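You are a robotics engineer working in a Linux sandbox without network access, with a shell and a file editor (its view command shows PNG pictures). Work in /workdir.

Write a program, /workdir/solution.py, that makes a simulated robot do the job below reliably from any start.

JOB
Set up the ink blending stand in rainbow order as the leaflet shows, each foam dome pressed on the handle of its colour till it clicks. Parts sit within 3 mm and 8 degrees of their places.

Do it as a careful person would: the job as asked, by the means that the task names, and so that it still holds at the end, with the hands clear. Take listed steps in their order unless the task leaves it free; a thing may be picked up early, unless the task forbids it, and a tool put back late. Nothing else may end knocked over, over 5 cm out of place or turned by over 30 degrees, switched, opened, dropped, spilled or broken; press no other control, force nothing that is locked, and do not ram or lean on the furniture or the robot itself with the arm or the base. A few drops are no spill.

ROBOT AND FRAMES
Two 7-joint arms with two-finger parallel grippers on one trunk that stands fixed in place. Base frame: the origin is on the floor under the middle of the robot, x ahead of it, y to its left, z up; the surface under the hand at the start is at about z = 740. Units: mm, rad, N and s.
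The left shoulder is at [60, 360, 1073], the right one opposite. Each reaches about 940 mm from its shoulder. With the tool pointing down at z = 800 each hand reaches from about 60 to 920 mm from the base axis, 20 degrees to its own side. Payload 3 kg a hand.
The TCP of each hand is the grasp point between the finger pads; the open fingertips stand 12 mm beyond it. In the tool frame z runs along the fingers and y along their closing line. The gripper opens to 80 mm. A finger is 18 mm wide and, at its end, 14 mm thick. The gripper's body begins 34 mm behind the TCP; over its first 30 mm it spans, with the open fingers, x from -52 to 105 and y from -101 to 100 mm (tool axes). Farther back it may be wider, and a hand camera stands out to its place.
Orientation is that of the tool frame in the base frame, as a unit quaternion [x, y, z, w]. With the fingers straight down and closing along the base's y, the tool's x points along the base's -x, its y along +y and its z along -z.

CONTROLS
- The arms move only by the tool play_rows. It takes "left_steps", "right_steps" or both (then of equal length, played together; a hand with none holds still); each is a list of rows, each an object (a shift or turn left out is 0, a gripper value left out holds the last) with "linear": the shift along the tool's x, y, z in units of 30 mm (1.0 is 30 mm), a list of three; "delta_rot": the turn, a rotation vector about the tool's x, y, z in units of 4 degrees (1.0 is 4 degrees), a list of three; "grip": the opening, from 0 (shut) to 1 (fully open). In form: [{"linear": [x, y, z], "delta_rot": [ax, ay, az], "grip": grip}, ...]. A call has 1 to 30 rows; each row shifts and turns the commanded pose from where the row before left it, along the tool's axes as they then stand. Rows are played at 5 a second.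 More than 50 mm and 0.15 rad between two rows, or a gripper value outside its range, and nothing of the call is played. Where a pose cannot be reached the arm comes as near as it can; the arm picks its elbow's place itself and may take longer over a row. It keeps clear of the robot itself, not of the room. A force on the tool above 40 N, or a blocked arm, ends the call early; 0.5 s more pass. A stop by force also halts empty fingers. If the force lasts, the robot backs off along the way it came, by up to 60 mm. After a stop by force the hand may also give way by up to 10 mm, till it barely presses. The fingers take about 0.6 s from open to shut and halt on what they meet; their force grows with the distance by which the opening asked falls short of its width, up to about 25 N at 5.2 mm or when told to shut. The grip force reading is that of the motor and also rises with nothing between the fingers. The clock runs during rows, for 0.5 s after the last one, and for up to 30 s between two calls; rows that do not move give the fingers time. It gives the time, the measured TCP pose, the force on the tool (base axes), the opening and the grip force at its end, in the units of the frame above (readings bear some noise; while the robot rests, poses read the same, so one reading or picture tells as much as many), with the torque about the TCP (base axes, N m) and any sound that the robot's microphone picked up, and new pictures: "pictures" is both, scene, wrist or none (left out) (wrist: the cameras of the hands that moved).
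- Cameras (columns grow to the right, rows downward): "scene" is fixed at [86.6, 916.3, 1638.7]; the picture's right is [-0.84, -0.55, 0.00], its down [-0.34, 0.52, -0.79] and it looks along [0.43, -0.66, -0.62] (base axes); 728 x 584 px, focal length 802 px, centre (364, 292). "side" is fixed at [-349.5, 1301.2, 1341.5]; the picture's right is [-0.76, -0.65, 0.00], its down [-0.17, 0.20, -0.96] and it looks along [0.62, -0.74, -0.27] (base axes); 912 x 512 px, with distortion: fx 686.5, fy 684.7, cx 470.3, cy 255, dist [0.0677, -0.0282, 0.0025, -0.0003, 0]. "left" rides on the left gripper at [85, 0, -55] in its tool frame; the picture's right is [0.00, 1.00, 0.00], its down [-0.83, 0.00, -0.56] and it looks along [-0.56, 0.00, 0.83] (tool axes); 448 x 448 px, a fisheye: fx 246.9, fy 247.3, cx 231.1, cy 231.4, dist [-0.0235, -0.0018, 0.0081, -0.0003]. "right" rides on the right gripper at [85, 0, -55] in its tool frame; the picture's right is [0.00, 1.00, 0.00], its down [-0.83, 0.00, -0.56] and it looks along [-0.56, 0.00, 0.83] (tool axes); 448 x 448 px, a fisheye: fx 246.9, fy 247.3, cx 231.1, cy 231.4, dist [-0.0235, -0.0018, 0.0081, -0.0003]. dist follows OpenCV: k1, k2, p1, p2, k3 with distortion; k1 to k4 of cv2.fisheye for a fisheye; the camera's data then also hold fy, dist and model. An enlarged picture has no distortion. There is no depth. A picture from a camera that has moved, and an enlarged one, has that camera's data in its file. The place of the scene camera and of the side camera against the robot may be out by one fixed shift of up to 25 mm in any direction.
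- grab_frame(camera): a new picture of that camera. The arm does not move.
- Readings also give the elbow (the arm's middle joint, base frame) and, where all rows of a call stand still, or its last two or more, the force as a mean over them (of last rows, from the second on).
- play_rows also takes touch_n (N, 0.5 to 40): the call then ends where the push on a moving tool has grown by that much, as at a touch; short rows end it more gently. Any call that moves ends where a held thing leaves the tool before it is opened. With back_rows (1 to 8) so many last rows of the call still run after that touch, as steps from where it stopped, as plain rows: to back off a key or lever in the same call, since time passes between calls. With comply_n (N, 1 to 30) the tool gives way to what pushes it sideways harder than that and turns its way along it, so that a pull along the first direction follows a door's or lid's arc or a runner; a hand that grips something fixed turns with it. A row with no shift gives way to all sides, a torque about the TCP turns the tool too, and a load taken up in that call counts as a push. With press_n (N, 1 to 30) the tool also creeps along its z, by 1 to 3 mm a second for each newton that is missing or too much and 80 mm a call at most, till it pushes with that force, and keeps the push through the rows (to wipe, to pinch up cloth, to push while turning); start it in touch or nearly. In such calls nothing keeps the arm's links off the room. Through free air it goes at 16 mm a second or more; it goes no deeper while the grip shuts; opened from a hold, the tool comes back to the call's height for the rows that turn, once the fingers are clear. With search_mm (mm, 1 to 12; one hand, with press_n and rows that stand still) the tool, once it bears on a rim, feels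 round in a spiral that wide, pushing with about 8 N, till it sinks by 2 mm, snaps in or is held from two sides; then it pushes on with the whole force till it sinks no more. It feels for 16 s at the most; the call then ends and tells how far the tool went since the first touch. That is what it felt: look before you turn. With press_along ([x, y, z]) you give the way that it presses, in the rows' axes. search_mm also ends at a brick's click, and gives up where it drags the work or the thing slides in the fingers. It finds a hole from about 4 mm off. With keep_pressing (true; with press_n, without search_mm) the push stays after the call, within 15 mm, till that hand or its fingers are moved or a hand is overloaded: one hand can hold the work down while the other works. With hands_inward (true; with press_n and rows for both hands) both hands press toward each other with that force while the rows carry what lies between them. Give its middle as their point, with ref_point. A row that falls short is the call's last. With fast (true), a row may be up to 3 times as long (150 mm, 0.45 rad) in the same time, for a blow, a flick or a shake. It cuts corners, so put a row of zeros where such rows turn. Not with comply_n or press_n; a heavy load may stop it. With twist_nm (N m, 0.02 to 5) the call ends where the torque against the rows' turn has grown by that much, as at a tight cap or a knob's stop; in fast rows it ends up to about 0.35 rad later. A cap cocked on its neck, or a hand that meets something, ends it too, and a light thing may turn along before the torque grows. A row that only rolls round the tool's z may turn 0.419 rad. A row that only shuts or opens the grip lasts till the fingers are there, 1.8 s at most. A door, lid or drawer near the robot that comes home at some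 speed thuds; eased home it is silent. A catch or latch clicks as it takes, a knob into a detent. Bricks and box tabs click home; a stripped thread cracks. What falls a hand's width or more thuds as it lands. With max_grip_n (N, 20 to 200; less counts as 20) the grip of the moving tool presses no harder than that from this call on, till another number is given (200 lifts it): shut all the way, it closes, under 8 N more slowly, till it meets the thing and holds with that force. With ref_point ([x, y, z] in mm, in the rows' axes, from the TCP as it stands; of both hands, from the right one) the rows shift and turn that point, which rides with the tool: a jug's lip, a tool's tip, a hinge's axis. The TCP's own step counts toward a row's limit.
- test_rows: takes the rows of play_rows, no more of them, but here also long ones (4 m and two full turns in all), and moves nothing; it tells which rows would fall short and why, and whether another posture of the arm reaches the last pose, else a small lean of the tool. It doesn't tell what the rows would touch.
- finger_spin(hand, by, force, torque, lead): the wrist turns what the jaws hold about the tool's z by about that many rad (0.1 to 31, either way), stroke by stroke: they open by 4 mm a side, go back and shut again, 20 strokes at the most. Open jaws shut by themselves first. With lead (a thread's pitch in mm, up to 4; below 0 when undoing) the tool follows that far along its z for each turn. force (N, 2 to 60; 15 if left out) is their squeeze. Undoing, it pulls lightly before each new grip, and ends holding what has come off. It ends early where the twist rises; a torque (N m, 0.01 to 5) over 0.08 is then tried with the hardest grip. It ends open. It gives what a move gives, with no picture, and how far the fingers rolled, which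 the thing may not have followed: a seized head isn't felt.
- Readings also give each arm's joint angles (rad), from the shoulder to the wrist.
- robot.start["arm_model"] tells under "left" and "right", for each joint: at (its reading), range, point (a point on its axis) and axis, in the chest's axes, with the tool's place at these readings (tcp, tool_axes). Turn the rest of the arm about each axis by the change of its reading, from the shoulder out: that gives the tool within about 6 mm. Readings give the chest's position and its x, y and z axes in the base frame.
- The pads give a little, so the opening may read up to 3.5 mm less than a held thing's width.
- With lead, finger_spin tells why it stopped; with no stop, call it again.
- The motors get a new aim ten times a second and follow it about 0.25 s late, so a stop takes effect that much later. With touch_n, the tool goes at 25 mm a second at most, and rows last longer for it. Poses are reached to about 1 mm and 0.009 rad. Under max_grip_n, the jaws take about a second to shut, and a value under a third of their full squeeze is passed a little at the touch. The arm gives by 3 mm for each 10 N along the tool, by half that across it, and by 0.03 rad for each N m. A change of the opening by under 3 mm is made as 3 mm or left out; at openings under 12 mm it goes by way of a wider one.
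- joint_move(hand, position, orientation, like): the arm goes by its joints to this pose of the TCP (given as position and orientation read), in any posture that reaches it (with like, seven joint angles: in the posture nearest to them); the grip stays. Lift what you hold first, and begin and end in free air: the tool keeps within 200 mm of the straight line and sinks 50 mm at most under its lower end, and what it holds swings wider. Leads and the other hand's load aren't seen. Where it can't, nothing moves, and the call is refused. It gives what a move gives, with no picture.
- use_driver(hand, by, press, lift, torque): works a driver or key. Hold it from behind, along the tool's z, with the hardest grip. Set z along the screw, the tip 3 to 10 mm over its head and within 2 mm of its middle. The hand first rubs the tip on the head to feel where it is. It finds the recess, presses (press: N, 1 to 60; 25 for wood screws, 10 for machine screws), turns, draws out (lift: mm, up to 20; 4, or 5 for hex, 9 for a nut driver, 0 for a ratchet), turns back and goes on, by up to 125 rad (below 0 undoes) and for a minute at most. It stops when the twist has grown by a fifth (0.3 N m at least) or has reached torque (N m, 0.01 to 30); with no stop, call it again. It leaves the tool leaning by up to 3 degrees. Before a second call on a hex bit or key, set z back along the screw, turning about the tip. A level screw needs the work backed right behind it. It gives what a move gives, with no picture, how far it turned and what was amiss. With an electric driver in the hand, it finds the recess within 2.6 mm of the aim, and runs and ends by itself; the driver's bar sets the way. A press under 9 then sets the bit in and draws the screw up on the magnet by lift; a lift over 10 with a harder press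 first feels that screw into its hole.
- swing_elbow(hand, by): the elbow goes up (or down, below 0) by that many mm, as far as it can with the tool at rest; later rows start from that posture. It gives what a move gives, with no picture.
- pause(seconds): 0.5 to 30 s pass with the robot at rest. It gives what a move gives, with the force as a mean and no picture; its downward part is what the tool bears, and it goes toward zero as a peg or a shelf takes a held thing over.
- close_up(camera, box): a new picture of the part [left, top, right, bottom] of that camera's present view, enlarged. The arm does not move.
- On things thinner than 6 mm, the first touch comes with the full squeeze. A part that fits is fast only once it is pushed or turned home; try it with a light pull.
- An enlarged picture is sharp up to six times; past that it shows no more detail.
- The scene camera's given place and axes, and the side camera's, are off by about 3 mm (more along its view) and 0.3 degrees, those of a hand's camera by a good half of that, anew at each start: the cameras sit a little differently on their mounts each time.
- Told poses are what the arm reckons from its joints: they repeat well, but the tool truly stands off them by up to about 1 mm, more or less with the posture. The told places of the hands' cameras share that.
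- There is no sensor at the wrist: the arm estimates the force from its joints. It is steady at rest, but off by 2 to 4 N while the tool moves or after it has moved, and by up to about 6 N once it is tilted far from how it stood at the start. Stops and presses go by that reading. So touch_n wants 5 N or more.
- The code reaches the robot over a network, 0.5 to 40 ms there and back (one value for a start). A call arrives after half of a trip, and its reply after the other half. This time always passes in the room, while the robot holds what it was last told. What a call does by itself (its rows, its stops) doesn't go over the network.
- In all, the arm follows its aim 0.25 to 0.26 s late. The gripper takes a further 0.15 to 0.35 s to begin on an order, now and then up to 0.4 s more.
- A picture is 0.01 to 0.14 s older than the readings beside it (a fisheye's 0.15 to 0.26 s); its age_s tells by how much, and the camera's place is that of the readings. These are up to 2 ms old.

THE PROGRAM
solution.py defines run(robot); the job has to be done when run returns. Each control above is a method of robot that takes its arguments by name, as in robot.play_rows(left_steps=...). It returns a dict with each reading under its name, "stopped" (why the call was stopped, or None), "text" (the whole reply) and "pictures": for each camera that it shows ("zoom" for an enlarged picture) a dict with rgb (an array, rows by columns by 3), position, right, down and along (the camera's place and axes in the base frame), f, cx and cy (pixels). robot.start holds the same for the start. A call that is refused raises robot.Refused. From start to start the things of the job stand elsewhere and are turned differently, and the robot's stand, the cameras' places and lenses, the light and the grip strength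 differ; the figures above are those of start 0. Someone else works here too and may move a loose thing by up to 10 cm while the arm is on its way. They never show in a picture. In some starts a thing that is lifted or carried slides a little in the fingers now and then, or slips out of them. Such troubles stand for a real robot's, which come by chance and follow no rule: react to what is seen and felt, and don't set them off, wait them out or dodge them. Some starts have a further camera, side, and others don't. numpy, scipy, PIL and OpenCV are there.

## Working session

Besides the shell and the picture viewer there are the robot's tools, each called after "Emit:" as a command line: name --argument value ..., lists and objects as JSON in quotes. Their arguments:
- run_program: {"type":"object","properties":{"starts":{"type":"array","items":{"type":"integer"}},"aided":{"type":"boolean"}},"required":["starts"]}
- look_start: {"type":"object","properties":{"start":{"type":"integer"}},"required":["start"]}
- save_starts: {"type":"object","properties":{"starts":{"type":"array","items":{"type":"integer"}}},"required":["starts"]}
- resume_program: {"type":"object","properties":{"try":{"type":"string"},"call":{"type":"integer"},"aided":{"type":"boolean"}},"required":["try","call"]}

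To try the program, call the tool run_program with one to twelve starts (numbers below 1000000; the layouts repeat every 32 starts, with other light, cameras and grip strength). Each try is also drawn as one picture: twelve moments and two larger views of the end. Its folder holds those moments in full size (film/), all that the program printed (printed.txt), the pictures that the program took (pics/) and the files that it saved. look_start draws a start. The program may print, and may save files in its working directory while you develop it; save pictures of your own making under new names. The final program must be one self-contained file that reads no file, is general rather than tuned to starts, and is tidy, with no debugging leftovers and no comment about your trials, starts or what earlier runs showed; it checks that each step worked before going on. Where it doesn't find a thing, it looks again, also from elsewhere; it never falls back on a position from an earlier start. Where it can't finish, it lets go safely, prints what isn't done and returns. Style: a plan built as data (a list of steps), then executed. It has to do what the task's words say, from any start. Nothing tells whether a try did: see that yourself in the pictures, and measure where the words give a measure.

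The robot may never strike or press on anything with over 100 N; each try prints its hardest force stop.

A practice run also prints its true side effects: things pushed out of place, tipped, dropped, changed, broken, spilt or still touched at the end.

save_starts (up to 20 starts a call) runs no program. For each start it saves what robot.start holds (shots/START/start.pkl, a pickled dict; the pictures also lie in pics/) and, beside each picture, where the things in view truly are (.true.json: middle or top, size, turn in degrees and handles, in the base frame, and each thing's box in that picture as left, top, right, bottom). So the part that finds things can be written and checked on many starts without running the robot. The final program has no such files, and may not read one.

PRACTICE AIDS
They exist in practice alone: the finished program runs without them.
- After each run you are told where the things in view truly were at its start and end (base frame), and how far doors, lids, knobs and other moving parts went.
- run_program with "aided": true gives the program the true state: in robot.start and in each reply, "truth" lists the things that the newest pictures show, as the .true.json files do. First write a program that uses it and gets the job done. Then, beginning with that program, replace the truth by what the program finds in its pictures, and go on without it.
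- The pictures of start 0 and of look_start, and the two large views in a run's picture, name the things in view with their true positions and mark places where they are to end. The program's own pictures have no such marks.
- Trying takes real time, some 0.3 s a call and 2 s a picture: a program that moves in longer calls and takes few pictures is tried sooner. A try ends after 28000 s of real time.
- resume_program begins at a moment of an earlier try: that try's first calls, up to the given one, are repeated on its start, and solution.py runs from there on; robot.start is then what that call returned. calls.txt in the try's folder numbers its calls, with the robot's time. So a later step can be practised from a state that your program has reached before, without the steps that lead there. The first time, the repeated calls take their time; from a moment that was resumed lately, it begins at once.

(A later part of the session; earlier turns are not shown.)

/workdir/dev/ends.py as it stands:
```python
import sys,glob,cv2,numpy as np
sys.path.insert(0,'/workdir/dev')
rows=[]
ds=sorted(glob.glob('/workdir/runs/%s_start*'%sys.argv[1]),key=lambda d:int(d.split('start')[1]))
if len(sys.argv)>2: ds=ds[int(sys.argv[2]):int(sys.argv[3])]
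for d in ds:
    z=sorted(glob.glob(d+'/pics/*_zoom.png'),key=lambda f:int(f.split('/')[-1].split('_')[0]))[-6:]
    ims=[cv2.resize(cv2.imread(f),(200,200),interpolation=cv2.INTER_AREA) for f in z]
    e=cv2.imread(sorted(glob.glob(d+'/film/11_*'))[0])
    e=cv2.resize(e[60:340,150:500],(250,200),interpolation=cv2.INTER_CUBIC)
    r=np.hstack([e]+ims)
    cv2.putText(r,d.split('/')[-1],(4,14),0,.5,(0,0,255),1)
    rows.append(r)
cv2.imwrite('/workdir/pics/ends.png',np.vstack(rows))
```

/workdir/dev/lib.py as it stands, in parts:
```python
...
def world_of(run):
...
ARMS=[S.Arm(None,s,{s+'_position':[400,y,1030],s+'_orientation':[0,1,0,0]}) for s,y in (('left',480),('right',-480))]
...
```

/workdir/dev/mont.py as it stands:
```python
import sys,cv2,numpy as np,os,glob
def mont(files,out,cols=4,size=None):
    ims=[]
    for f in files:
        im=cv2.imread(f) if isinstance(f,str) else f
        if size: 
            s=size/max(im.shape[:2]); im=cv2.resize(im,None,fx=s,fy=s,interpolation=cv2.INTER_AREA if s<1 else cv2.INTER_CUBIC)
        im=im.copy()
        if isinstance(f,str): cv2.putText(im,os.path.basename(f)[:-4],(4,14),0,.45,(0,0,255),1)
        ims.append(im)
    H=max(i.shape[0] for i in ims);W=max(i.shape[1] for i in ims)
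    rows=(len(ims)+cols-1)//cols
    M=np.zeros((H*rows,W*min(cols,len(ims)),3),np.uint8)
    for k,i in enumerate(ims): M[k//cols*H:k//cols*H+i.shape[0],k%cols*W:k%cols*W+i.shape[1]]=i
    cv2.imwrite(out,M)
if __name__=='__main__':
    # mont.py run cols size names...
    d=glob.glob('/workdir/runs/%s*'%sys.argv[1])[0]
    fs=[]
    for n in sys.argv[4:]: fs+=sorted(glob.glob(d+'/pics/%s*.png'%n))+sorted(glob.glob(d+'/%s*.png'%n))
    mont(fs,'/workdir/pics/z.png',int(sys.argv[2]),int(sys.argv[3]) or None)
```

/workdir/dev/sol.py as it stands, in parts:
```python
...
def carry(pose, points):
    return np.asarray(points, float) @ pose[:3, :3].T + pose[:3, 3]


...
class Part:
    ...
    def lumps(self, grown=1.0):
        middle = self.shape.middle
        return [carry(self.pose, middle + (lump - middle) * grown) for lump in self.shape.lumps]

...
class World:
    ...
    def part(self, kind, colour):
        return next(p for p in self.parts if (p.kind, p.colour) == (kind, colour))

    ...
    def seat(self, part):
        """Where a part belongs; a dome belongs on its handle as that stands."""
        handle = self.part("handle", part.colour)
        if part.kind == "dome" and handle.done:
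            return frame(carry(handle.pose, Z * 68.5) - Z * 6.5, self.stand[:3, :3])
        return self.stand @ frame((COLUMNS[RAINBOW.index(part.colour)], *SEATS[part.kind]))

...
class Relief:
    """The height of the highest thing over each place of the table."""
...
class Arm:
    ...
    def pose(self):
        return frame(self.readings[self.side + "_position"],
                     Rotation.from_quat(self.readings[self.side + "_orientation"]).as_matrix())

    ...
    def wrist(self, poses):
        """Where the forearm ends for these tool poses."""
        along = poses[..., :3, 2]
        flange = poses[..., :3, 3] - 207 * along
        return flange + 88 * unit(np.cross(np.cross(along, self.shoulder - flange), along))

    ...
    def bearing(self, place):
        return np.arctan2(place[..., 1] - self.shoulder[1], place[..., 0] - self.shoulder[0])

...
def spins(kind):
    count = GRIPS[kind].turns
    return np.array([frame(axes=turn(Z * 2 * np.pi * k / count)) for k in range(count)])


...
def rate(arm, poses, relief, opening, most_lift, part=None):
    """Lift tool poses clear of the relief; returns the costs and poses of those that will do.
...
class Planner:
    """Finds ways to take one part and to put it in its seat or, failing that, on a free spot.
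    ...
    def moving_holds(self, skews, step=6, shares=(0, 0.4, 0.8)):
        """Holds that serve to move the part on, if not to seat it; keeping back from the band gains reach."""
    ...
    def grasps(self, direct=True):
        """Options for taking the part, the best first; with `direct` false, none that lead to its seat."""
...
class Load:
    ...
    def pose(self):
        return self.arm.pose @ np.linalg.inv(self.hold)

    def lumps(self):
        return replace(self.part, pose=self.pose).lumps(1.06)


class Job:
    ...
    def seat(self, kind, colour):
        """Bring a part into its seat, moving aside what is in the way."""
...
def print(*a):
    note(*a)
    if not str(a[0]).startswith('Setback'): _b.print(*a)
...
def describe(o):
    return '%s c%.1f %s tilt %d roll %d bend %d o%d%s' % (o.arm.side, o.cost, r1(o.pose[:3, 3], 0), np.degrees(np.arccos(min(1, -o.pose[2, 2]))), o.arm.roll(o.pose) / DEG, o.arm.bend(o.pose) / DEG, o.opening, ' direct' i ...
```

Emit:
run_program --starts '[22,23,24,25,26,27,28,29,30,31]'

```text
start 22: the program ran to its end; ended at 852 s after 670 calls; force stops 0; side effects: none; picture: runs/028_start22/film.png
truly, at the start (base frame, mm): blending stand middle [607.0, -242.0, 754.0], turned 13.0 degrees; blending ink middle [462.0, -439.0, 752.0], turned -159.0 degrees; blending handle middle [677.0, -48.0, 783.0], turned -90.0 degrees; blending ink middle [673.0, -672.0, 761.0], turned -90.0 degrees; blending handle middle [740.0, 88.0, 783.0], turned -90.0 degrees; blending ink middle [738.0, -818.0, 752.0], turned 150.0 degrees; blending handle middle [626.0, -36.0, 783.0], turned 66.0 degrees; blending ink middle [673.0, -528.0, 761.0], turned -97.0 degrees; blending handle middle [934.0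, 150.0, 774.0], turned -38.0 degrees; blending ink middle [739.0, -567.0, 761.0], turned 112.0 degrees; blending handle middle [677.0, 20.0, 783.0], turned -90.0 degrees; blending ink middle [646.0, -598.0, 761.0], turned -19.0 degrees; blending handle middle [804.0, 189.0, 774.0], turned -110.0 degrees; foam dome middle [521.0, -644.0, 751.0], turned -8.0 degrees; foam dome middle [569.0, -105.0, 757.0], turned 54.0 degrees; foam dome middle [542.0, -529.0, 756.0], turned -86.0 degrees
truly, at the end (base frame, mm): blending stand middle [607.0, -242.0, 754.0], turned 13.0 degrees; blending ink middle [487.0, -304.0, 762.0], turned -77.0 degrees; blending handle middle [473.0, -238.0, 782.0], turned -105.0 degrees; blending ink middle [538.0, -293.0, 762.0], turned -167.0 degrees; blending handle middle [523.0, -226.0, 782.0], turned -76.0 degrees; blending ink middle [588.0, -281.0, 762.0], turned -167.0 degrees; blending handle middle [574.0, -214.0, 782.0], turned 51.0 degrees; blending ink middle [640.0, -270.0, 762.0], turned -76.0 degrees; blending handle middle [625.0, -204.0, 782.0], turned -25.0 degrees; blending ink middle [691.0, -258.0, 762.0], turned 102.0 degrees; blending handle middle [676.0, -192.0, 782.0], turned -108.0 degrees; blending ink middle [741.0, -246.0, 762.0], turned 12.0 degrees; blending handle middle [726.0, -181.0, 782.0], turned -103.0 degrees; foam dome middle [473.0, -238.0, 822.0], turned 35.0 degrees; foam dome middle [523.0, -226.0, 822.0], turned 103.0 degrees; foam dome middle [574.0, -214.0, 822.0], turned -46.0 degrees
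Setback: the right arm did not get there: stopped in row 9 (right hand): the held thing left the tool; the commanded pose is now the measured one
Setback: the red ink has left the fingers
All parts are in their places.

start 23: the program ran to its end; ended at 878 s after 663 calls; force stops 0; side effects: none; picture: runs/028_start23/film.png
truly, at the start (base frame, mm): blending stand middle [596.0, -246.0, 754.0], turned -88.0 degrees; blending ink middle [903.0, -551.0, 752.0], turned 128.0 degrees; blending handle middle [677.0, 2.0, 783.0], turned -90.0 degrees; blending ink middle [705.0, -534.0, 761.0], turned -178.0 degrees; blending handle middle [837.0, 33.0, 774.0], turned 100.0 degrees; blending ink middle [725.0, -658.0, 761.0], turned -142.0 degrees; blending handle middle [623.0, 12.0, 783.0], turned -142.0 degrees; blending ink middle [673.0, -478.0, 761.0], turned -97.0 degrees; blending handle middle [715.0, -110.0, 774.0], turned -126.0 degrees; blending ink middle [819.0, -533.0, 752.0], turned 136.0 degrees; blending handle middle [647.0, 141.0, 783.0], turned -99.0 degrees; blending ink middle [652.0, -561.0, 761.0], turned 82.0 degrees; blending handle middle [904.0, 68.0, 774.0], turned -113.0 degrees; foam dome middle [495.0, -622.0, 751.0], turned -67.0 degrees; foam dome middle [600.0, 70.0, 760.0], turned -90.0 degrees; foam dome middle [565.0, -455.0, 760.0], turned -23.0 degrees
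truly, at the end (base frame, mm): blending stand middle [596.0, -245.0, 754.0], turned -88.0 degrees; blending ink middle [559.0, -116.0, 762.0], turned -88.0 degrees; blending handle middle [627.0, -115.0, 782.0], turned -95.0 degrees; blending ink middle [559.0, -169.0, 762.0], turned -88.0 degrees; blending handle middle [628.0, -166.0, 782.0], turned 78.0 degrees; blending ink middle [561.0, -220.0, 762.0], turned -88.0 degrees; blending handle middle [629.0, -218.0, 782.0], turned -159.0 degrees; blending ink middle [562.0, -273.0, 762.0], turned -88.0 degrees; blending handle middle [631.0, -271.0, 782.0], turned -130.0 degrees; blending ink middle [564.0, -324.0, 762.0], turned -178.0 degrees; blending handle middle [632.0, -323.0, 782.0], turned -118.0 degrees; blending ink middle [566.0, -376.0, 762.0], turned 92.0 degrees; blending handle middle [633.0, -374.0, 782.0], turned -74.0 degrees; foam dome middle [627.0, -115.0, 822.0], turned -20.0 degrees; foam dome middle [628.0, -166.0, 822.0], turned -105.0 degrees; foam dome middle [629.0, -218.0, 822.0], turned 3.0 degrees
All parts are in their places.

start 24: the program ran to its end; ended at 996 s after 760 calls; force stops 0; side effects: none; picture: runs/028_start24/film.png
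truly, at the start (base frame, mm): blending stand middle [634.0, -127.0, 754.0], turned -90.0 degrees; blending ink middle [755.0, -284.0, 752.0], turned -122.0 degrees; blending handle middle [677.0, 102.0, 783.0], turned -90.0 degrees; blending ink middle [722.0, -522.0, 761.0], turned 11.0 degrees; blending handle middle [809.0, 215.0, 754.0], turned 53.0 degrees; blending ink middle [941.0, -461.0, 752.0], turned 97.0 degrees; blending handle middle [623.0, 226.0, 783.0], turned -28.0 degrees; blending ink middle [673.0, -378.0, 761.0], turned -97.0 degrees; blending handle middle [872.0, 242.0, 774.0], turned -92.0 degrees; blending ink middle [840.0, -508.0, 752.0], turned -13.0 degrees; blending handle middle [608.0, 149.0, 783.0], turned 5.0 degrees; blending ink middle [698.0, -453.0, 761.0], turned 42.0 degrees; blending handle middle [842.0, 101.0, 774.0], turned -24.0 degrees; foam dome middle [511.0, -466.0, 751.0], turned -28.0 degrees; foam dome middle [506.0, -84.0, 751.0], turned -157.0 degrees; foam dome middle [602.0, -474.0, 760.0], turned -10.0 degrees
truly, at the end (base frame, mm): blending stand middle [634.0, -127.0, 754.0], turned -90.0 degrees; blending ink middle [601.0, 4.0, 762.0], turned -90.0 degrees; blending handle middle [670.0, 3.0, 782.0], turned -101.0 degrees; blending ink middle [601.0, -48.0, 762.0], turned 180.0 degrees; blending handle middle [669.0, -49.0, 782.0], turned -129.0 degrees; blending ink middle [601.0, -100.0, 762.0], turned -1.0 degrees; blending handle middle [668.0, -101.0, 782.0], turned -56.0 degrees; blending ink middle [600.0, -153.0, 762.0], turned -91.0 degrees; blending handle middle [668.0, -153.0, 782.0], turned -127.0 degrees; blending ink middle [600.0, -205.0, 762.0], turned 89.0 degrees; blending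 handle middle [668.0, -205.0, 782.0], turned -16.0 degrees; blending ink middle [598.0, -257.0, 762.0], turned 89.0 degrees; blending handle middle [667.0, -257.0, 782.0], turned -45.0 degrees; foam dome middle [670.0, 3.0, 822.0], turned 12.0 degrees; foam dome middle [669.0, -49.0, 822.0], turned -160.0 degrees; foam dome middle [668.0, -101.0, 822.0], turned 20.0 degrees
Setback: the orange handle cannot be made out well
All parts are in their places.

start 25: the program ran to its end; ended at 1040 s after 743 calls; force stops 0; side effects: none; picture: runs/028_start25/film.png
truly, at the start (base frame, mm): blending stand middle [666.0, -193.0, 754.0], turned -100.0 degrees; blending ink middle [728.0, -731.0, 752.0], turned 45.0 degrees; blending handle middle [677.0, 52.0, 783.0], turned -90.0 degrees; blending ink middle [685.0, -574.0, 761.0], turned -89.0 degrees; blending handle middle [732.0, 270.0, 754.0], turned -5.0 degrees; blending ink middle [875.0, -643.0, 752.0], turned 147.0 degrees; blending handle middle [634.0, 202.0, 783.0], turned 157.0 degrees; blending ink middle [683.0, -430.0, 761.0], turned -96.0 degrees; blending handle middle [772.0, 19.0, 783.0], turned -25.0 degrees; blending ink middle [752.0, -509.0, 761.0], turned 0.0 degrees; blending handle middle [677.0, 120.0, 783.0], turned -90.0 degrees; blending ink middle [684.0, -502.0, 761.0], turned -91.0 degrees; blending handle middle [912.0, 202.0, 774.0], turned -131.0 degrees; foam dome middle [503.0, -571.0, 751.0], turned 175.0 degrees; foam dome middle [573.0, 242.0, 758.0], turned 180.0 degrees; foam dome middle [581.0, -415.0, 760.0], turned -129.0 degrees
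truly, at the end (base frame, mm): blending stand middle [666.0, -193.0, 754.0], turned -100.0 degrees; blending ink middle [655.0, -59.0, 762.0], turned 79.0 degrees; blending handle middle [722.0, -71.0, 782.0], turned -97.0 degrees; blending ink middle [646.0, -110.0, 762.0], turned -10.0 degrees; blending handle middle [713.0, -122.0, 782.0], turned 141.0 degrees; blending ink middle [636.0, -161.0, 762.0], turned 80.0 degrees; blending handle middle [704.0, -174.0, 782.0], turned 133.0 degrees; blending ink middle [628.0, -213.0, 762.0], turned -11.0 degrees; blending handle middle [695.0, -224.0, 782.0], turned -40.0 degrees; blending ink middle [619.0, -265.0, 762.0], turned -10.0 degrees; blending handle middle [686.0, -276.0, 782.0], turned -119.0 degrees; blending ink middle [610.0, -316.0, 762.0], turned -100.0 degrees; blending handle middle [677.0, -328.0, 782.0], turned -173.0 degrees; foam dome middle [722.0, -71.0, 822.0], turned -133.0 degrees; foam dome middle [713.0, -122.0, 822.0], turned 40.0 degrees; foam dome middle [704.0, -174.0, 822.0], turned -138.0 degrees
All parts are in their places.

start 26: the program ran to its end; ended at 794 s after 641 calls; force stops 0; side effects: none; picture: runs/028_start26/film.png
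truly, at the start (base frame, mm): blending stand middle [625.0, -140.0, 754.0], turned -90.0 degrees; blending ink middle [783.0, -610.0, 752.0], turned -96.0 degrees; blending handle middle [677.0, 102.0, 783.0], turned -90.0 degrees; blending ink middle [688.0, -524.0, 761.0], turned 127.0 degrees; blending handle middle [600.0, 232.0, 783.0], turned -149.0 degrees; blending ink middle [842.0, -443.0, 752.0], turned 0.0 degrees; blending handle middle [677.0, 238.0, 783.0], turned -90.0 degrees; blending ink middle [664.0, -367.0, 761.0], turned -93.0 degrees; blending handle middle [517.0, -94.0, 774.0], turned -84.0 degrees; blending ink middle [772.0, -336.0, 761.0], turned -40.0 degrees; blending handle middle [611.0, 124.0, 783.0], turned -129.0 degrees; blending ink middle [683.0, -441.0, 761.0], turned -90.0 degrees; blending handle middle [768.0, 37.0, 774.0], turned -86.0 degrees; foam dome middle [516.0, -524.0, 751.0], turned -17.0 degrees; foam dome middle [888.0, 213.0, 751.0], turned 148.0 degrees; foam dome middle [554.0, -378.0, 757.0], turned -21.0 degrees
truly, at the end (base frame, mm): blending stand middle [625.0, -140.0, 754.0], turned -90.0 degrees; blending ink middle [591.0, -10.0, 762.0], turned -90.0 degrees; blending handle middle [659.0, -10.0, 782.0], turned -101.0 degrees; blending ink middle [591.0, -62.0, 762.0], turned -90.0 degrees; blending handle middle [659.0, -62.0, 782.0], turned -173.0 degrees; blending ink middle [590.0, -113.0, 762.0], turned 0.0 degrees; blending handle middle [659.0, -114.0, 782.0], turned -119.0 degrees; blending ink middle [591.0, -166.0, 762.0], turned -90.0 degrees; blending handle middle [659.0, -166.0, 782.0], turned -90.0 degrees; blending ink middle [592.0, -217.0, 762.0], turned 0.0 degrees;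 blending handle middle [659.0, -218.0, 782.0], turned -149.0 degrees; blending ink middle [591.0, -270.0, 762.0], turned -92.0 degrees; blending handle middle [659.0, -269.0, 782.0], turned -89.0 degrees; foam dome middle [659.0, -10.0, 822.0], turned 27.0 degrees; foam dome middle [659.0, -62.0, 822.0], turned 112.0 degrees; foam dome middle [659.0, -114.0, 822.0], turned 40.0 degrees
Setback: the right arm did not get there: stopped in row 6 (right hand): the held thing left the tool; the commanded pose is now the measured one
Setback: the green dome has left the fingers
All parts are in their places.

start 27: the program ran to its end; ended at 914 s after 710 calls; force stops 0; side effects: none; picture: runs/028_start27/film.png
truly, at the start (base frame, mm): blending stand middle [629.0, -231.0, 754.0], turned -89.0 degrees; blending ink middle [678.0, -715.0, 752.0], turned 59.0 degrees; blending handle middle [675.0, 4.0, 783.0], turned -93.0 degrees; blending ink middle [653.0, -616.0, 761.0], turned -90.0 degrees; blending handle middle [878.0, 87.0, 774.0], turned 174.0 degrees; blending ink middle [802.0, -625.0, 752.0], turned -119.0 degrees; blending handle middle [636.0, 129.0, 783.0], turned -88.0 degrees; blending ink middle [632.0, -467.0, 761.0], turned -80.0 degrees; blending handle middle [527.0, -255.0, 774.0], turned -88.0 degrees; blending ink middle [839.0, -727.0, 752.0], turned -72.0 degrees; blending handle middle [715.0, 96.0, 783.0], turned -56.0 degrees; blending ink middle [698.0, -534.0, 761.0], turned -116.0 degrees; blending handle middle [743.0, 218.0, 754.0], turned 176.0 degrees; foam dome middle [525.0, -538.0, 757.0], turned -36.0 degrees; foam dome middle [598.0, -22.0, 760.0], turned -171.0 degrees; foam dome middle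 [555.0, -604.0, 760.0], turned -166.0 degrees
truly, at the end (base frame, mm): blending stand middle [629.0, -231.0, 754.0], turned -89.0 degrees; blending ink middle [592.0, -102.0, 762.0], turned 91.0 degrees; blending handle middle [661.0, -100.0, 782.0], turned -98.0 degrees; blending ink middle [593.0, -153.0, 762.0], turned 93.0 degrees; blending handle middle [662.0, -152.0, 782.0], turned 167.0 degrees; blending ink middle [595.0, -206.0, 762.0], turned -179.0 degrees; blending handle middle [663.0, -203.0, 782.0], turned -101.0 degrees; blending ink middle [596.0, -258.0, 762.0], turned -88.0 degrees; blending handle middle [664.0, -256.0, 782.0], turned -85.0 degrees; blending ink middle [597.0, -310.0, 762.0], turned 1.0 degrees; blending handle middle [665.0, -308.0, 782.0], turned -65.0 degrees; blending ink middle [599.0, -361.0, 762.0], turned -89.0 degrees; blending handle middle [667.0, -359.0, 782.0], turned -50.0 degrees; foam dome middle [661.0, -100.0, 822.0], turned 16.0 degrees; foam dome middle [662.0, -152.0, 822.0], turned 175.0 degrees; foam dome middle [663.0, -203.0, 822.0], turned -151.0 degrees
All parts are in their places.

start 28: the program ran to its end; ended at 1370 s after 962 calls; force stops 0; side effects: none; picture: runs/028_start28/film.png
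truly, at the start (base frame, mm): blending stand middle [609.0, -206.0, 754.0], turned -173.0 degrees; blending ink middle [836.0, -461.0, 752.0], turned -1.0 degrees; blending handle middle [677.0, 52.0, 783.0], turned -90.0 degrees; blending ink middle [673.0, -572.0, 761.0], turned -90.0 degrees; blending handle middle [894.0, 173.0, 774.0], turned -9.0 degrees; blending ink middle [756.0, -627.0, 758.0], turned -58.0 degrees; blending handle middle [647.0, 175.0, 783.0], turned -11.0 degrees; blending ink middle [709.0, -415.0, 761.0], turned -144.0 degrees; blending handle middle [770.0, -47.0, 774.0], turned 144.0 degrees; blending ink middle [786.0, -405.0, 758.0], turned 20.0 degrees; blending handle middle [677.0, 120.0, 783.0], turned -90.0 degrees; blending ink middle [673.0, -500.0, 761.0], turned -92.0 degrees; blending handle middle [574.0, 216.0, 783.0], turned -93.0 degrees; foam dome middle [526.0, -403.0, 751.0], turned 138.0 degrees; foam dome middle [569.0, 18.0, 760.0], turned -49.0 degrees; foam dome middle [599.0, -530.0, 760.0], turned -125.0 degrees
truly, at the end (base frame, mm): blending stand middle [609.0, -206.0, 754.0], turned -173.0 degrees; blending ink middle [733.0, -157.0, 762.0], turned 7.0 degrees; blending handle middle [742.0, -224.0, 782.0], turned -113.0 degrees; blending ink middle [682.0, -164.0, 762.0], turned -173.0 degrees; blending handle middle [691.0, -231.0, 782.0], turned -45.0 degrees; blending ink middle [631.0, -169.0, 762.0], turned 7.0 degrees; blending handle middle [639.0, -237.0, 782.0], turned -37.0 degrees; blending ink middle [579.0, -176.0, 762.0], turned -83.0 degrees; blending handle middle [587.0, -243.0, 782.0], turned 128.0 degrees; blending ink middle [527.0, -183.0, 762.0], turned -83.0 degrees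; blending handle middle [536.0, -250.0, 782.0], turned -113.0 degrees; blending ink middle [476.0, -189.0, 762.0], turned -83.0 degrees; blending handle middle [484.0, -257.0, 782.0], turned -130.0 degrees; foam dome middle [742.0, -224.0, 822.0], turned -53.0 degrees; foam dome middle [691.0, -231.0, 822.0], turned -73.0 degrees; foam dome middle [639.0, -237.0, 822.0], turned -88.0 degrees
Setback: the right arm did not get there: stopped in row 4 (right hand): the held thing left the tool; the commanded pose is now the measured one
Setback: the blue handle has left the fingers
Setback: the right arm did not get there: stopped in row 8 (right hand): the held thing left the tool; the commanded pose is now the measured one
Setback: the red dome has left the fingers
Setback: the red dome cannot be made out well
Setback: the red dome cannot be made out well
All parts are in their places.

start 29: the program ran to its end; ended at 905 s after 682 calls; force stops 0; side effects: none; picture: runs/028_start29/film.png
truly, at the start (base frame, mm): blending stand middle [625.0, -190.0, 754.0], turned -90.0 degrees; blending ink middle [763.0, -312.0, 752.0], turned 116.0 degrees; blending handle middle [646.0, 102.0, 783.0], turned -90.0 degrees; blending ink middle [673.0, -572.0, 761.0], turned -90.0 degrees; blending handle middle [817.0, 321.0, 774.0], turned 121.0 degrees; blending ink middle [507.0, -601.0, 752.0], turned -108.0 degrees; blending handle middle [622.0, 187.0, 783.0], turned -76.0 degrees; blending ink middle [611.0, -408.0, 761.0], turned 69.0 degrees; blending handle middle [891.0, 19.0, 774.0], turned -22.0 degrees; blending ink middle [868.0, -613.0, 752.0], turned 49.0 degrees; blending handle middle [702.0, 129.0, 783.0], turned 101.0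 degrees; blending ink middle [673.0, -500.0, 761.0], turned -92.0 degrees; blending handle middle [737.0, -80.0, 774.0], turned -32.0 degrees; foam dome middle [542.0, -534.0, 756.0], turned 55.0 degrees; foam dome middle [507.0, -35.0, 751.0], turned -86.0 degrees; foam dome middle [520.0, -393.0, 751.0], turned 65.0 degrees
truly, at the end (base frame, mm): blending stand middle [625.0, -190.0, 754.0], turned -90.0 degrees; blending ink middle [591.0, -60.0, 762.0], turned 90.0 degrees; blending handle middle [659.0, -60.0, 782.0], turned -104.0 degrees; blending ink middle [591.0, -112.0, 762.0], turned 90.0 degrees; blending handle middle [659.0, -112.0, 782.0], turned 90.0 degrees; blending ink middle [591.0, -164.0, 762.0], turned -91.0 degrees; blending handle middle [659.0, -164.0, 782.0], turned -91.0 degrees; blending ink middle [591.0, -216.0, 762.0], turned -180.0 degrees; blending handle middle [659.0, -216.0, 782.0], turned 36.0 degrees; blending ink middle [591.0, -267.0, 762.0], turned 0.0 degrees; blending handle middle [659.0, -268.0, 782.0], turned 91.0 degrees; blending ink middle [590.0, -320.0, 762.0], turned -90.0 degrees; blending handle middle [659.0, -320.0, 782.0], turned -43.0 degrees; foam dome middle [659.0, -60.0, 822.0], turned 97.0 degrees; foam dome middle [659.0, -112.0, 822.0], turned -103.0 degrees; foam dome middle [659.0, -164.0, 822.0], turned 122.0 degrees
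Setback: the right arm did not get there: stopped in row 9 (right hand): the held thing left the tool; the commanded pose is now the measured one
Setback: the green ink has left the fingers
All parts are in their places.

start 30: the program ran to its end; ended at 775 s after 618 calls; force stops 0; side effects: none; picture: runs/028_start30/film.png
truly, at the start (base frame, mm): blending stand middle [621.0, -55.0, 754.0], turned -154.0 degrees; blending ink middle [465.0, -232.0, 752.0], turned -133.0 degrees; blending handle middle [677.0, 152.0, 783.0], turned -90.0 degrees; blending ink middle [680.0, -469.0, 761.0], turned -87.0 degrees; blending handle middle [821.0, 222.0, 774.0], turned -148.0 degrees; blending ink middle [894.0, -416.0, 752.0], turned -172.0 degrees; blending handle middle [621.0, 240.0, 783.0], turned 106.0 degrees; blending ink middle [682.0, -315.0, 761.0], turned 96.0 degrees; blending handle middle [885.0, 181.0, 774.0], turned 124.0 degrees; blending ink middle [614.0, -534.0, 756.0], turned 164.0 degrees; blending handle middle [677.0, 220.0, 783.0], turned -90.0 degrees; blending ink middle [656.0, -402.0, 761.0], turned -162.0 degrees; blending handle middle [795.0, 400.0, 774.0], turned -174.0 degrees; foam dome middle [598.0, -461.0, 760.0], turned -169.0 degrees; foam dome middle [653.0, 395.0, 751.0], turned 75.0 degrees; foam dome middle [575.0, -289.0, 760.0], turned -133.0 degrees
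truly, at the end (base frame, mm): blending stand middle [621.0, -55.0, 754.0], turned -154.0 degrees; blending ink middle [724.0, 31.0, 762.0], turned -155.0 degrees; blending handle middle [753.0, -30.0, 782.0], turned -101.0 degrees; blending ink middle [676.0, 9.0, 762.0], turned 26.0 degrees; blending handle middle [706.0, -52.0, 782.0], turned -139.0 degrees; blending ink middle [630.0, -13.0, 762.0], turned -153.0 degrees; blending handle middle [659.0, -75.0, 782.0], turned 83.0 degrees; blending ink middle [583.0, -36.0, 762.0], turned 117.0 degrees; blending handle middle [612.0, -98.0, 782.0], turned 143.0 degrees; blending ink middle [535.0, -59.0, 762.0], turned 115.0 degrees; blending handle middle [565.0, -120.0, 782.0], turned -117.0 degrees; blending ink middle [489.0, -81.0, 762.0], turned -155.0 degrees; blending handle middle [519.0, -143.0, 782.0], turned 137.0 degrees; foam dome middle [753.0, -30.0, 822.0], turned -128.0 degrees; foam dome middle [706.0, -52.0, 822.0], turned 38.0 degrees; foam dome middle [659.0, -75.0, 822.0], turned -106.0 degrees
All parts are in their places.

start 31: the program ran to its end; ended at 822 s after 573 calls; force stops 0; side effects: none; picture: runs/028_start31/film.png
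truly, at the start (base frame, mm): blending stand middle [572.0, -293.0, 754.0], turned 177.0 degrees; blending ink middle [719.0, -424.0, 752.0], turned 135.0 degrees; blending handle middle [682.0, -65.0, 783.0], turned -91.0 degrees; blending ink middle [673.0, -672.0, 761.0], turned -90.0 degrees; blending handle middle [883.0, 33.0, 754.0], turned 116.0 degrees; blending ink middle [726.0, -814.0, 752.0], turned -42.0 degrees; blending handle middle [684.0, 71.0, 783.0], turned -91.0 degrees; blending ink middle [717.0, -546.0, 761.0], turned -13.0 degrees; blending handle middle [760.0, -110.0, 783.0], turned -79.0 degrees; blending ink middle [784.0, -526.0, 759.0], turned 138.0 degrees; blending handle middle [653.0, -19.0, 783.0], turned -93.0 degrees; blending ink middle [693.0, -619.0, 761.0], turned -178.0 degrees; blending handle middle [817.0, -34.0, 754.0], turned -124.0 degrees; foam dome middle [600.0, -668.0, 760.0], turned -90.0 degrees; foam dome middle [824.0, 196.0, 751.0], turned 19.0 degrees; foam dome middle [526.0, -553.0, 751.0], turned -116.0 degrees
truly, at the end (base frame, mm): blending stand middle [572.0, -293.0, 754.0], turned 177.0 degrees; blending ink middle [703.0, -267.0, 762.0], turned 177.0 degrees; blending handle middle [700.0, -334.0, 782.0], turned -116.0 degrees; blending ink middle [651.0, -264.0, 762.0], turned -3.0 degrees; blending handle middle [883.0, 33.0, 754.0], turned 116.0 degrees; blending ink middle [599.0, -261.0, 762.0], turned -3.0 degrees; blending handle middle [596.0, -328.0, 782.0], turned -127.0 degrees; blending ink middle [548.0, -258.0, 762.0], turned 87.0 degrees; blending handle middle [544.0, -326.0, 782.0], turned -96.0 degrees; blending ink middle [495.0, -255.0, 762.0], turned 87.0 degrees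; blending handle middle [492.0, -323.0, 782.0], turned -122.0 degrees; blending ink middle [444.0, -252.0, 762.0], turned 177.0 degrees; blending handle middle [440.0, -321.0, 782.0], turned 102.0 degrees; foam dome middle [700.0, -334.0, 822.0], turned -61.0 degrees; foam dome middle [824.0, 196.0, 751.0], turned 19.0 degrees; foam dome middle [596.0, -328.0, 822.0], turned -88.0 degrees
Setback: there is no way to take the purple handle
Not done: orange handle, orange dome
```

```bash
cd /workdir; python3 dev/ends.py 028 0 5 && cp pics/ends.png pics/ends_a.png && python3 dev/ends.py 028 5 10; ls runs/028_start31; cat runs/028_start31/printed.txt
```

```text
calls.txt
film
film.png
pics
printed.txt
solution.py
Setback: there is no way to take the purple handle
Not done: orange handle, orange dome
```

View /workdir/pics/ends_a.png

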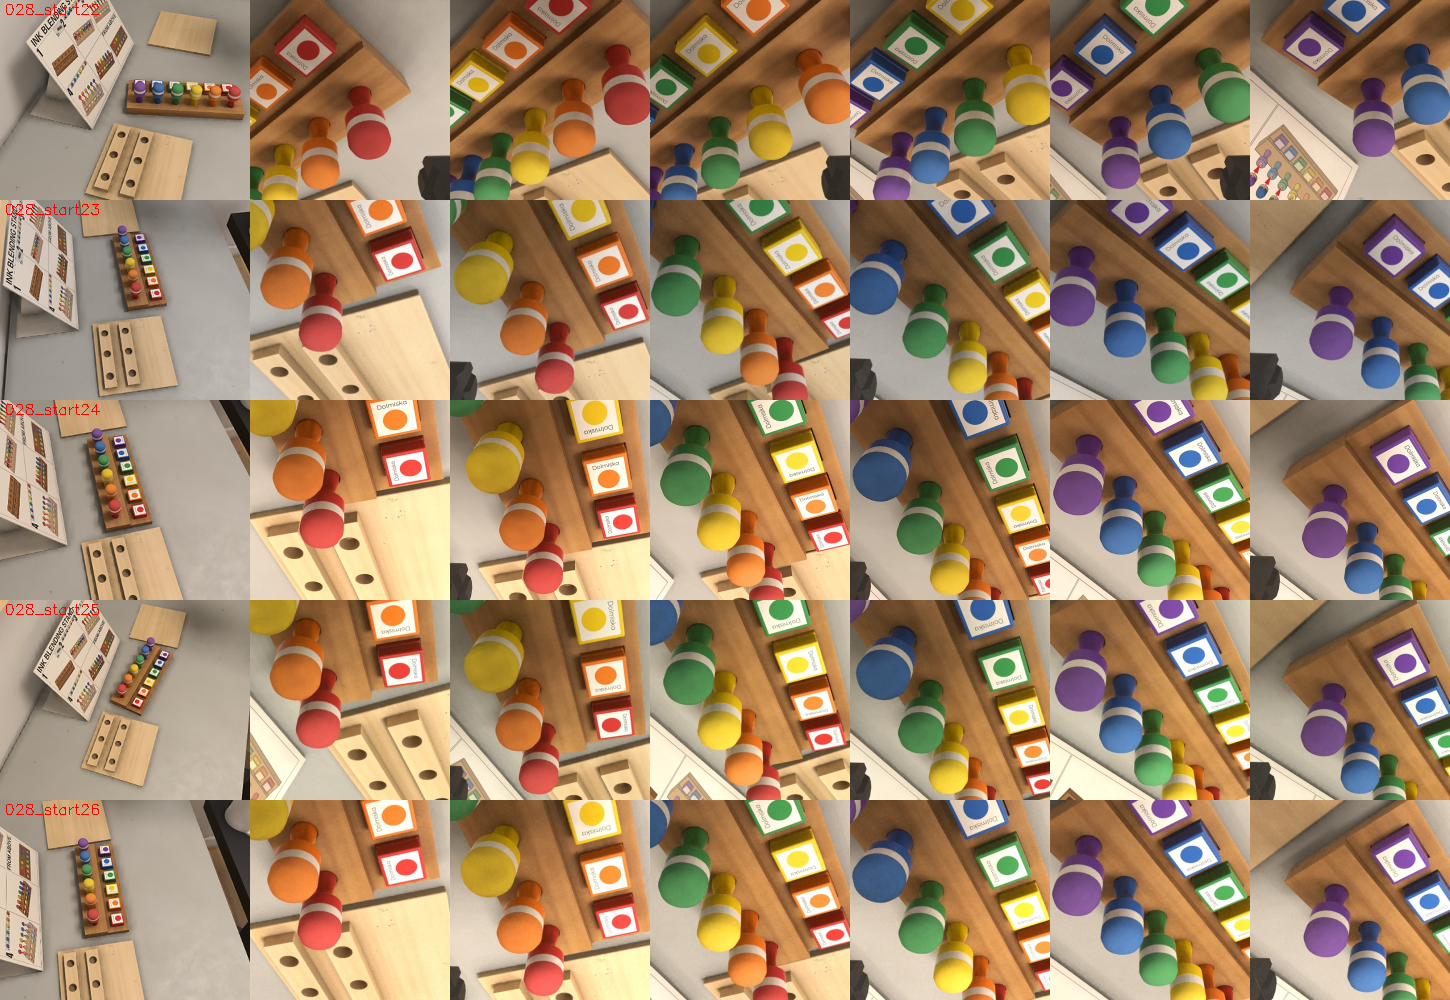

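View /workdir/pics/ends.png

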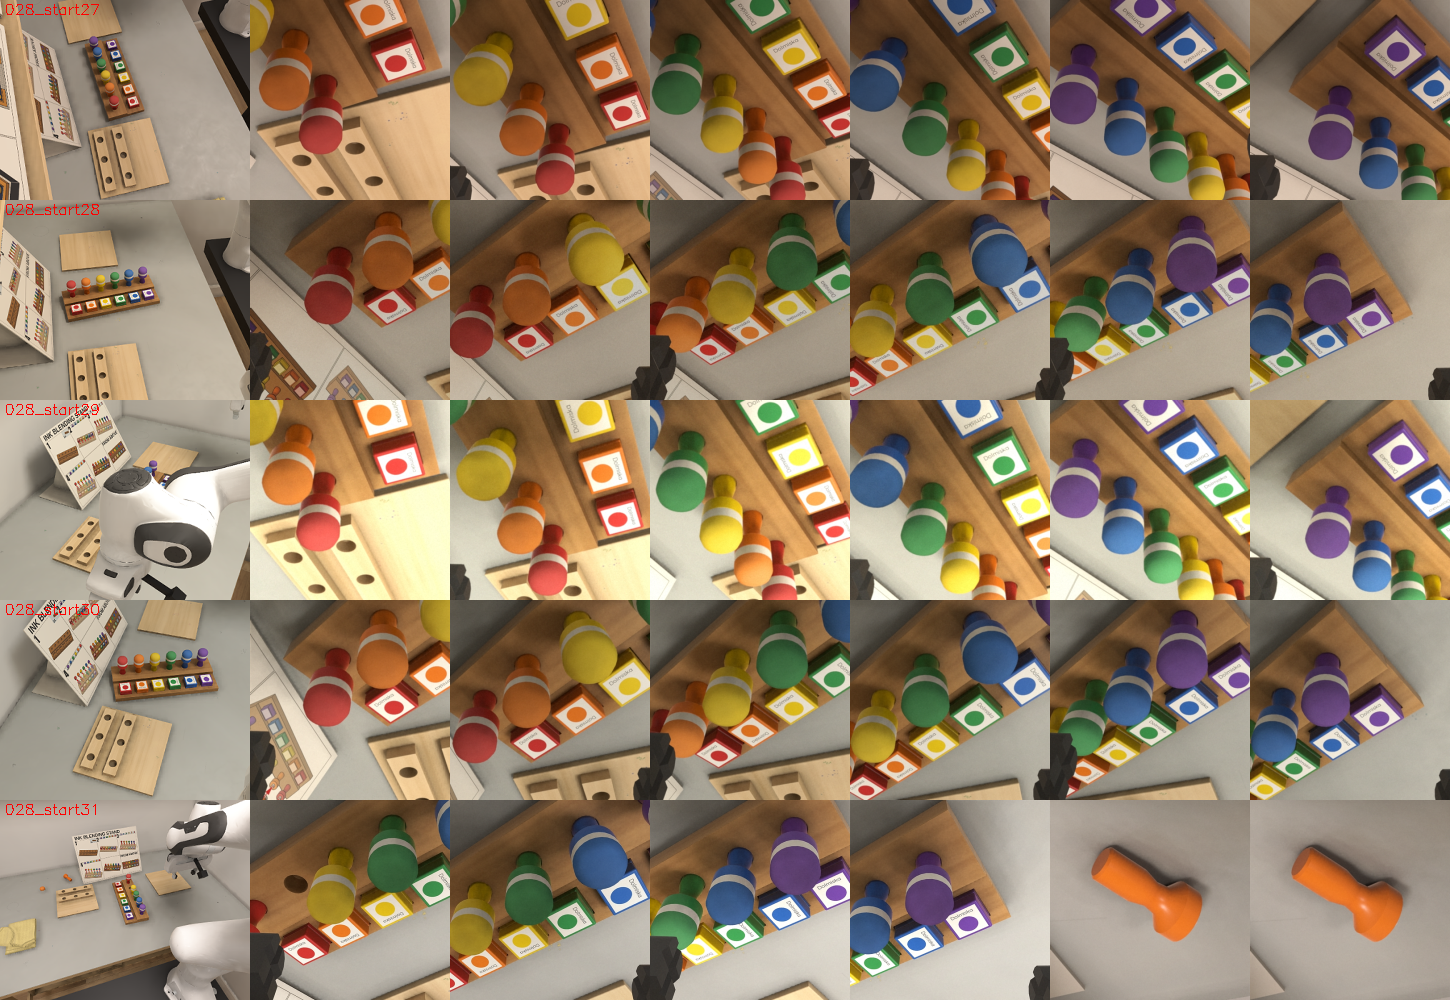

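View /workdir/runs/028_start31/film.png

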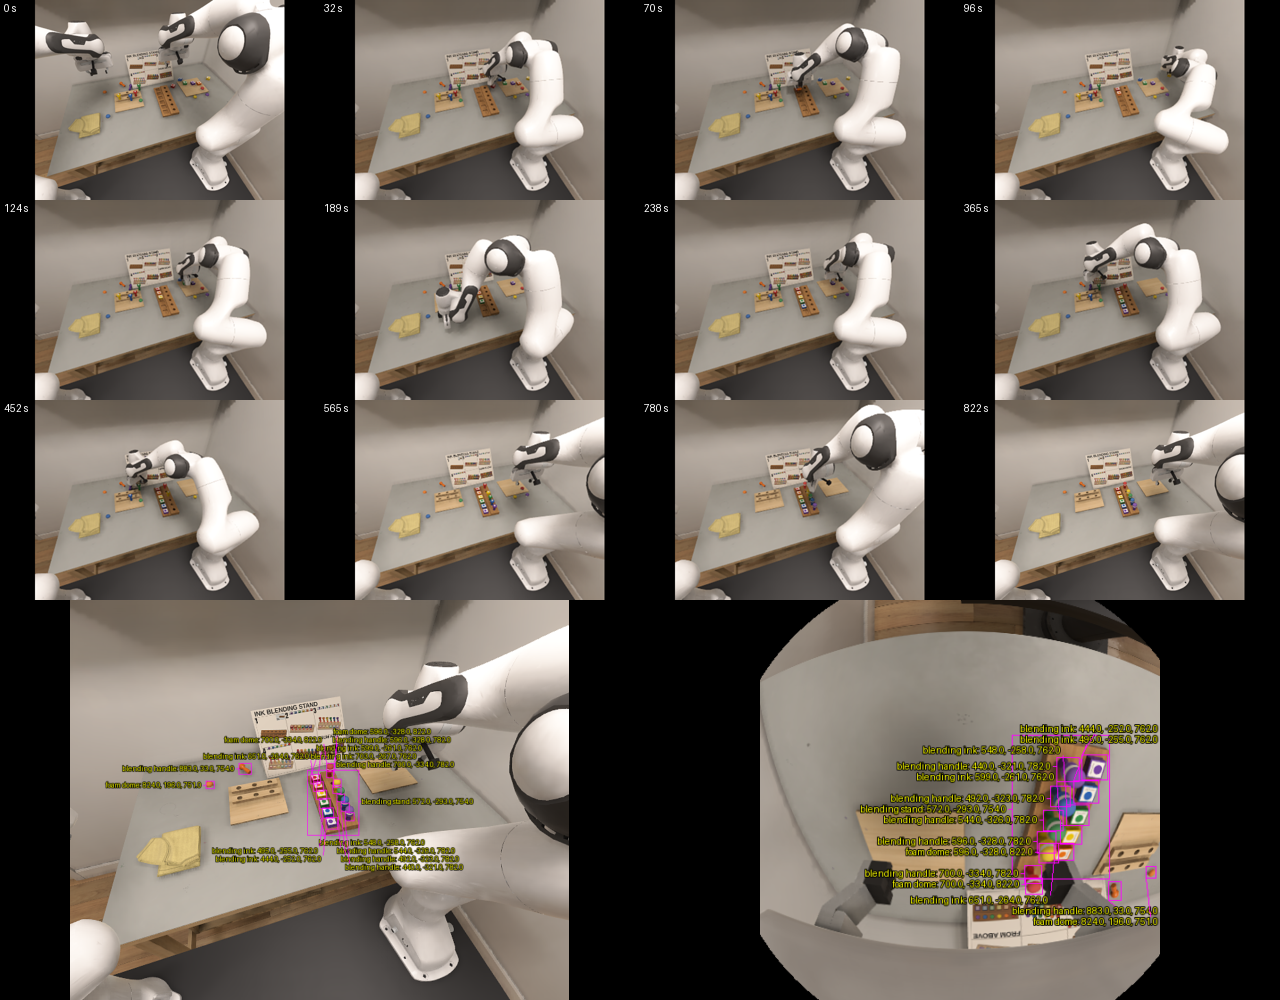

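```bash
cd /workdir && cat > dev/y10.py <<'EOF'
from lib import *
import time
W=world_of('028_start31'); p=W.part('handle','orange')
print(p.pose, p.middle, W.leaflet[:3,3], np.arctan2(W.leaflet[1,0],W.leaflet[0,0]), W.back_wall)
q=W.part('handle','purple'); print(q.pose[:3,3],q.pose[:3,2])
for a in ARMS:
    for h in (0,11,20,35,56.3,68): 
        c=S.carry(p.pose,S.Z*h); print(a.side,h,c,np.linalg.norm((c-a.shoulder)[:2]).round(),np.linalg.norm(c-a.shoulder).round(), round(a.bearing(c)/S.DEG))
for q in W.parts:
    if q is not p and q.kind!='dome': q.pose=W.seat(q); q.done=True
t=time.time(); g=S.Planner(W,ARMS,p).grasps(); print(len(g),time.time()-t)
for o in g[:3]: print(S.describe(o),(np.linalg.inv(p.pose)@o.pose)[:3])
EOF
cd dev && python3 y10.py; grep -n "test_rows" ../runs/028_start31/calls.txt | tail -30 | cut -c1-160 | head -5; tail -32 ../runs/028_start31/calls.txt | cut -c1-110
```

```text
[[  0.1   -0.54   0.83 853.84]
 [  0.06   0.84   0.54  14.97]
 [ -0.99  -0.     0.11 749.98]
 [  0.     0.     0.     1.  ]] [882.37  33.5  753.91] [ 812. -260.  740.] 0.03490658503988659 1032.0
[785.36 -19.93 749.8 ] [ 0.92 -0.37  0.11]
left 0 [853.84  14.97 749.98] 866.0 924.0 -23
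left 11 [863.    20.92 751.24] 872.0 929.0 -23
left 20 [870.5   25.79 752.27] 877.0 934.0 -22
left 35 [882.99  33.91 754.  ] 885.0 941.0 -22
left 56.3 [900.73  45.44 756.44] 898.0 952.0 -21
left 68 [910.48  51.77 757.79] 905.0 958.0 -20
right 0 [853.84  14.97 749.98] 878.0 935.0 25
right 11 [863.    20.92 751.24] 889.0 945.0 25
right 20 [870.5   25.79 752.27] 898.0 953.0 25
right 35 [882.99  33.91 754.  ] 912.0 967.0 26
right 56.3 [900.73  45.44 756.44] 933.0 986.0 26
right 68 [910.48  51.77 757.79] 945.0 996.0 26
0 5.845897912979126
412:412 618.9 s test_rows
416:416 622.9 s test_rows
424:424 632.1 s test_rows
427:427 635.4 s test_rows
430:430 637.3 s test_rows
542 764.6 s play_rows
543 766.3 s play_rows
544 766.3 s close_up
545 766.5 s test_rows
546 768.0 s play_rows
547 769.3 s play_rows
548 770.4 s play_rows
549 771.7 s play_rows
550 773.5 s play_rows
551 773.5 s test_rows
552 776.2 s play_rows
553 776.2 s grab_frame
554 776.3 s close_up
555 776.6 s close_up
556 776.6 s test_rows
557 779.0 s play_rows
558 779.0 s grab_frame
559 779.1 s close_up
560 779.4 s close_up
561 779.6 s test_rows
562 781.9 s play_rows
563 781.9 s grab_frame
564 782.1 s close_up
565 782.3 s close_up
566 792.6 s play_rows
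567 792.6 s test_rows
568 796.7 s play_rows
569 796.7 s close_up
570 809.6 s test_rows
571 811.1 s play_rows
572 811.1 s close_up
573 822.4 s play_rows
```

```bash
cd /workdir && cat > dev/y11.py <<'EOF'
from lib import *
import dataclasses
W=world_of('028_start31'); p=W.part('handle','orange')
for q in W.parts:
    if q is not p and q.kind!='dome': q.pose=W.seat(q); q.done=True
P=S.Planner(W,ARMS,p); own=S.Relief(p.lumps()); turned=p.pose@S.spins('handle')
g0=P.grip
for arm in ARMS:
  for band in ((20,19.8),(11,19.8),(5,19.8)):
    P.grip=dataclasses.replace(g0,bands=(band,))
    for more in (0,10):
      row=[]
      for roll in (-55,-44,-33,-22,-11,0,11,22,33,44,55):
        n=0;best=(99,None)
        for hold,opening,most,extra in P.moving_holds([(0,roll)],3,(0,0.4,0.8)):
            c,poses=S.rate(arm,turned@hold,P.relief,opening+more,most,own)
            n+=len(c)
            if len(c) and c.min()<best[0]: best=(c.min(),poses[c.argmin()])
        row.append('%d:%2d/%4.1f/%d'%(roll,n,best[0],np.linalg.norm(arm.wrist(best[1])-arm.shoulder)) if n else '')
      print(arm.side,band[0],more,' '.join(row))
EOF
cd dev && python3 y11.py
```

```text
left 20 0           
left 20 10           
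left 11 0           
left 11 10           
left 5 0           
left 5 10           
right 20 0           
right 20 10           
right 11 0           
right 11 10           
right 5 0           
right 5 10           
```

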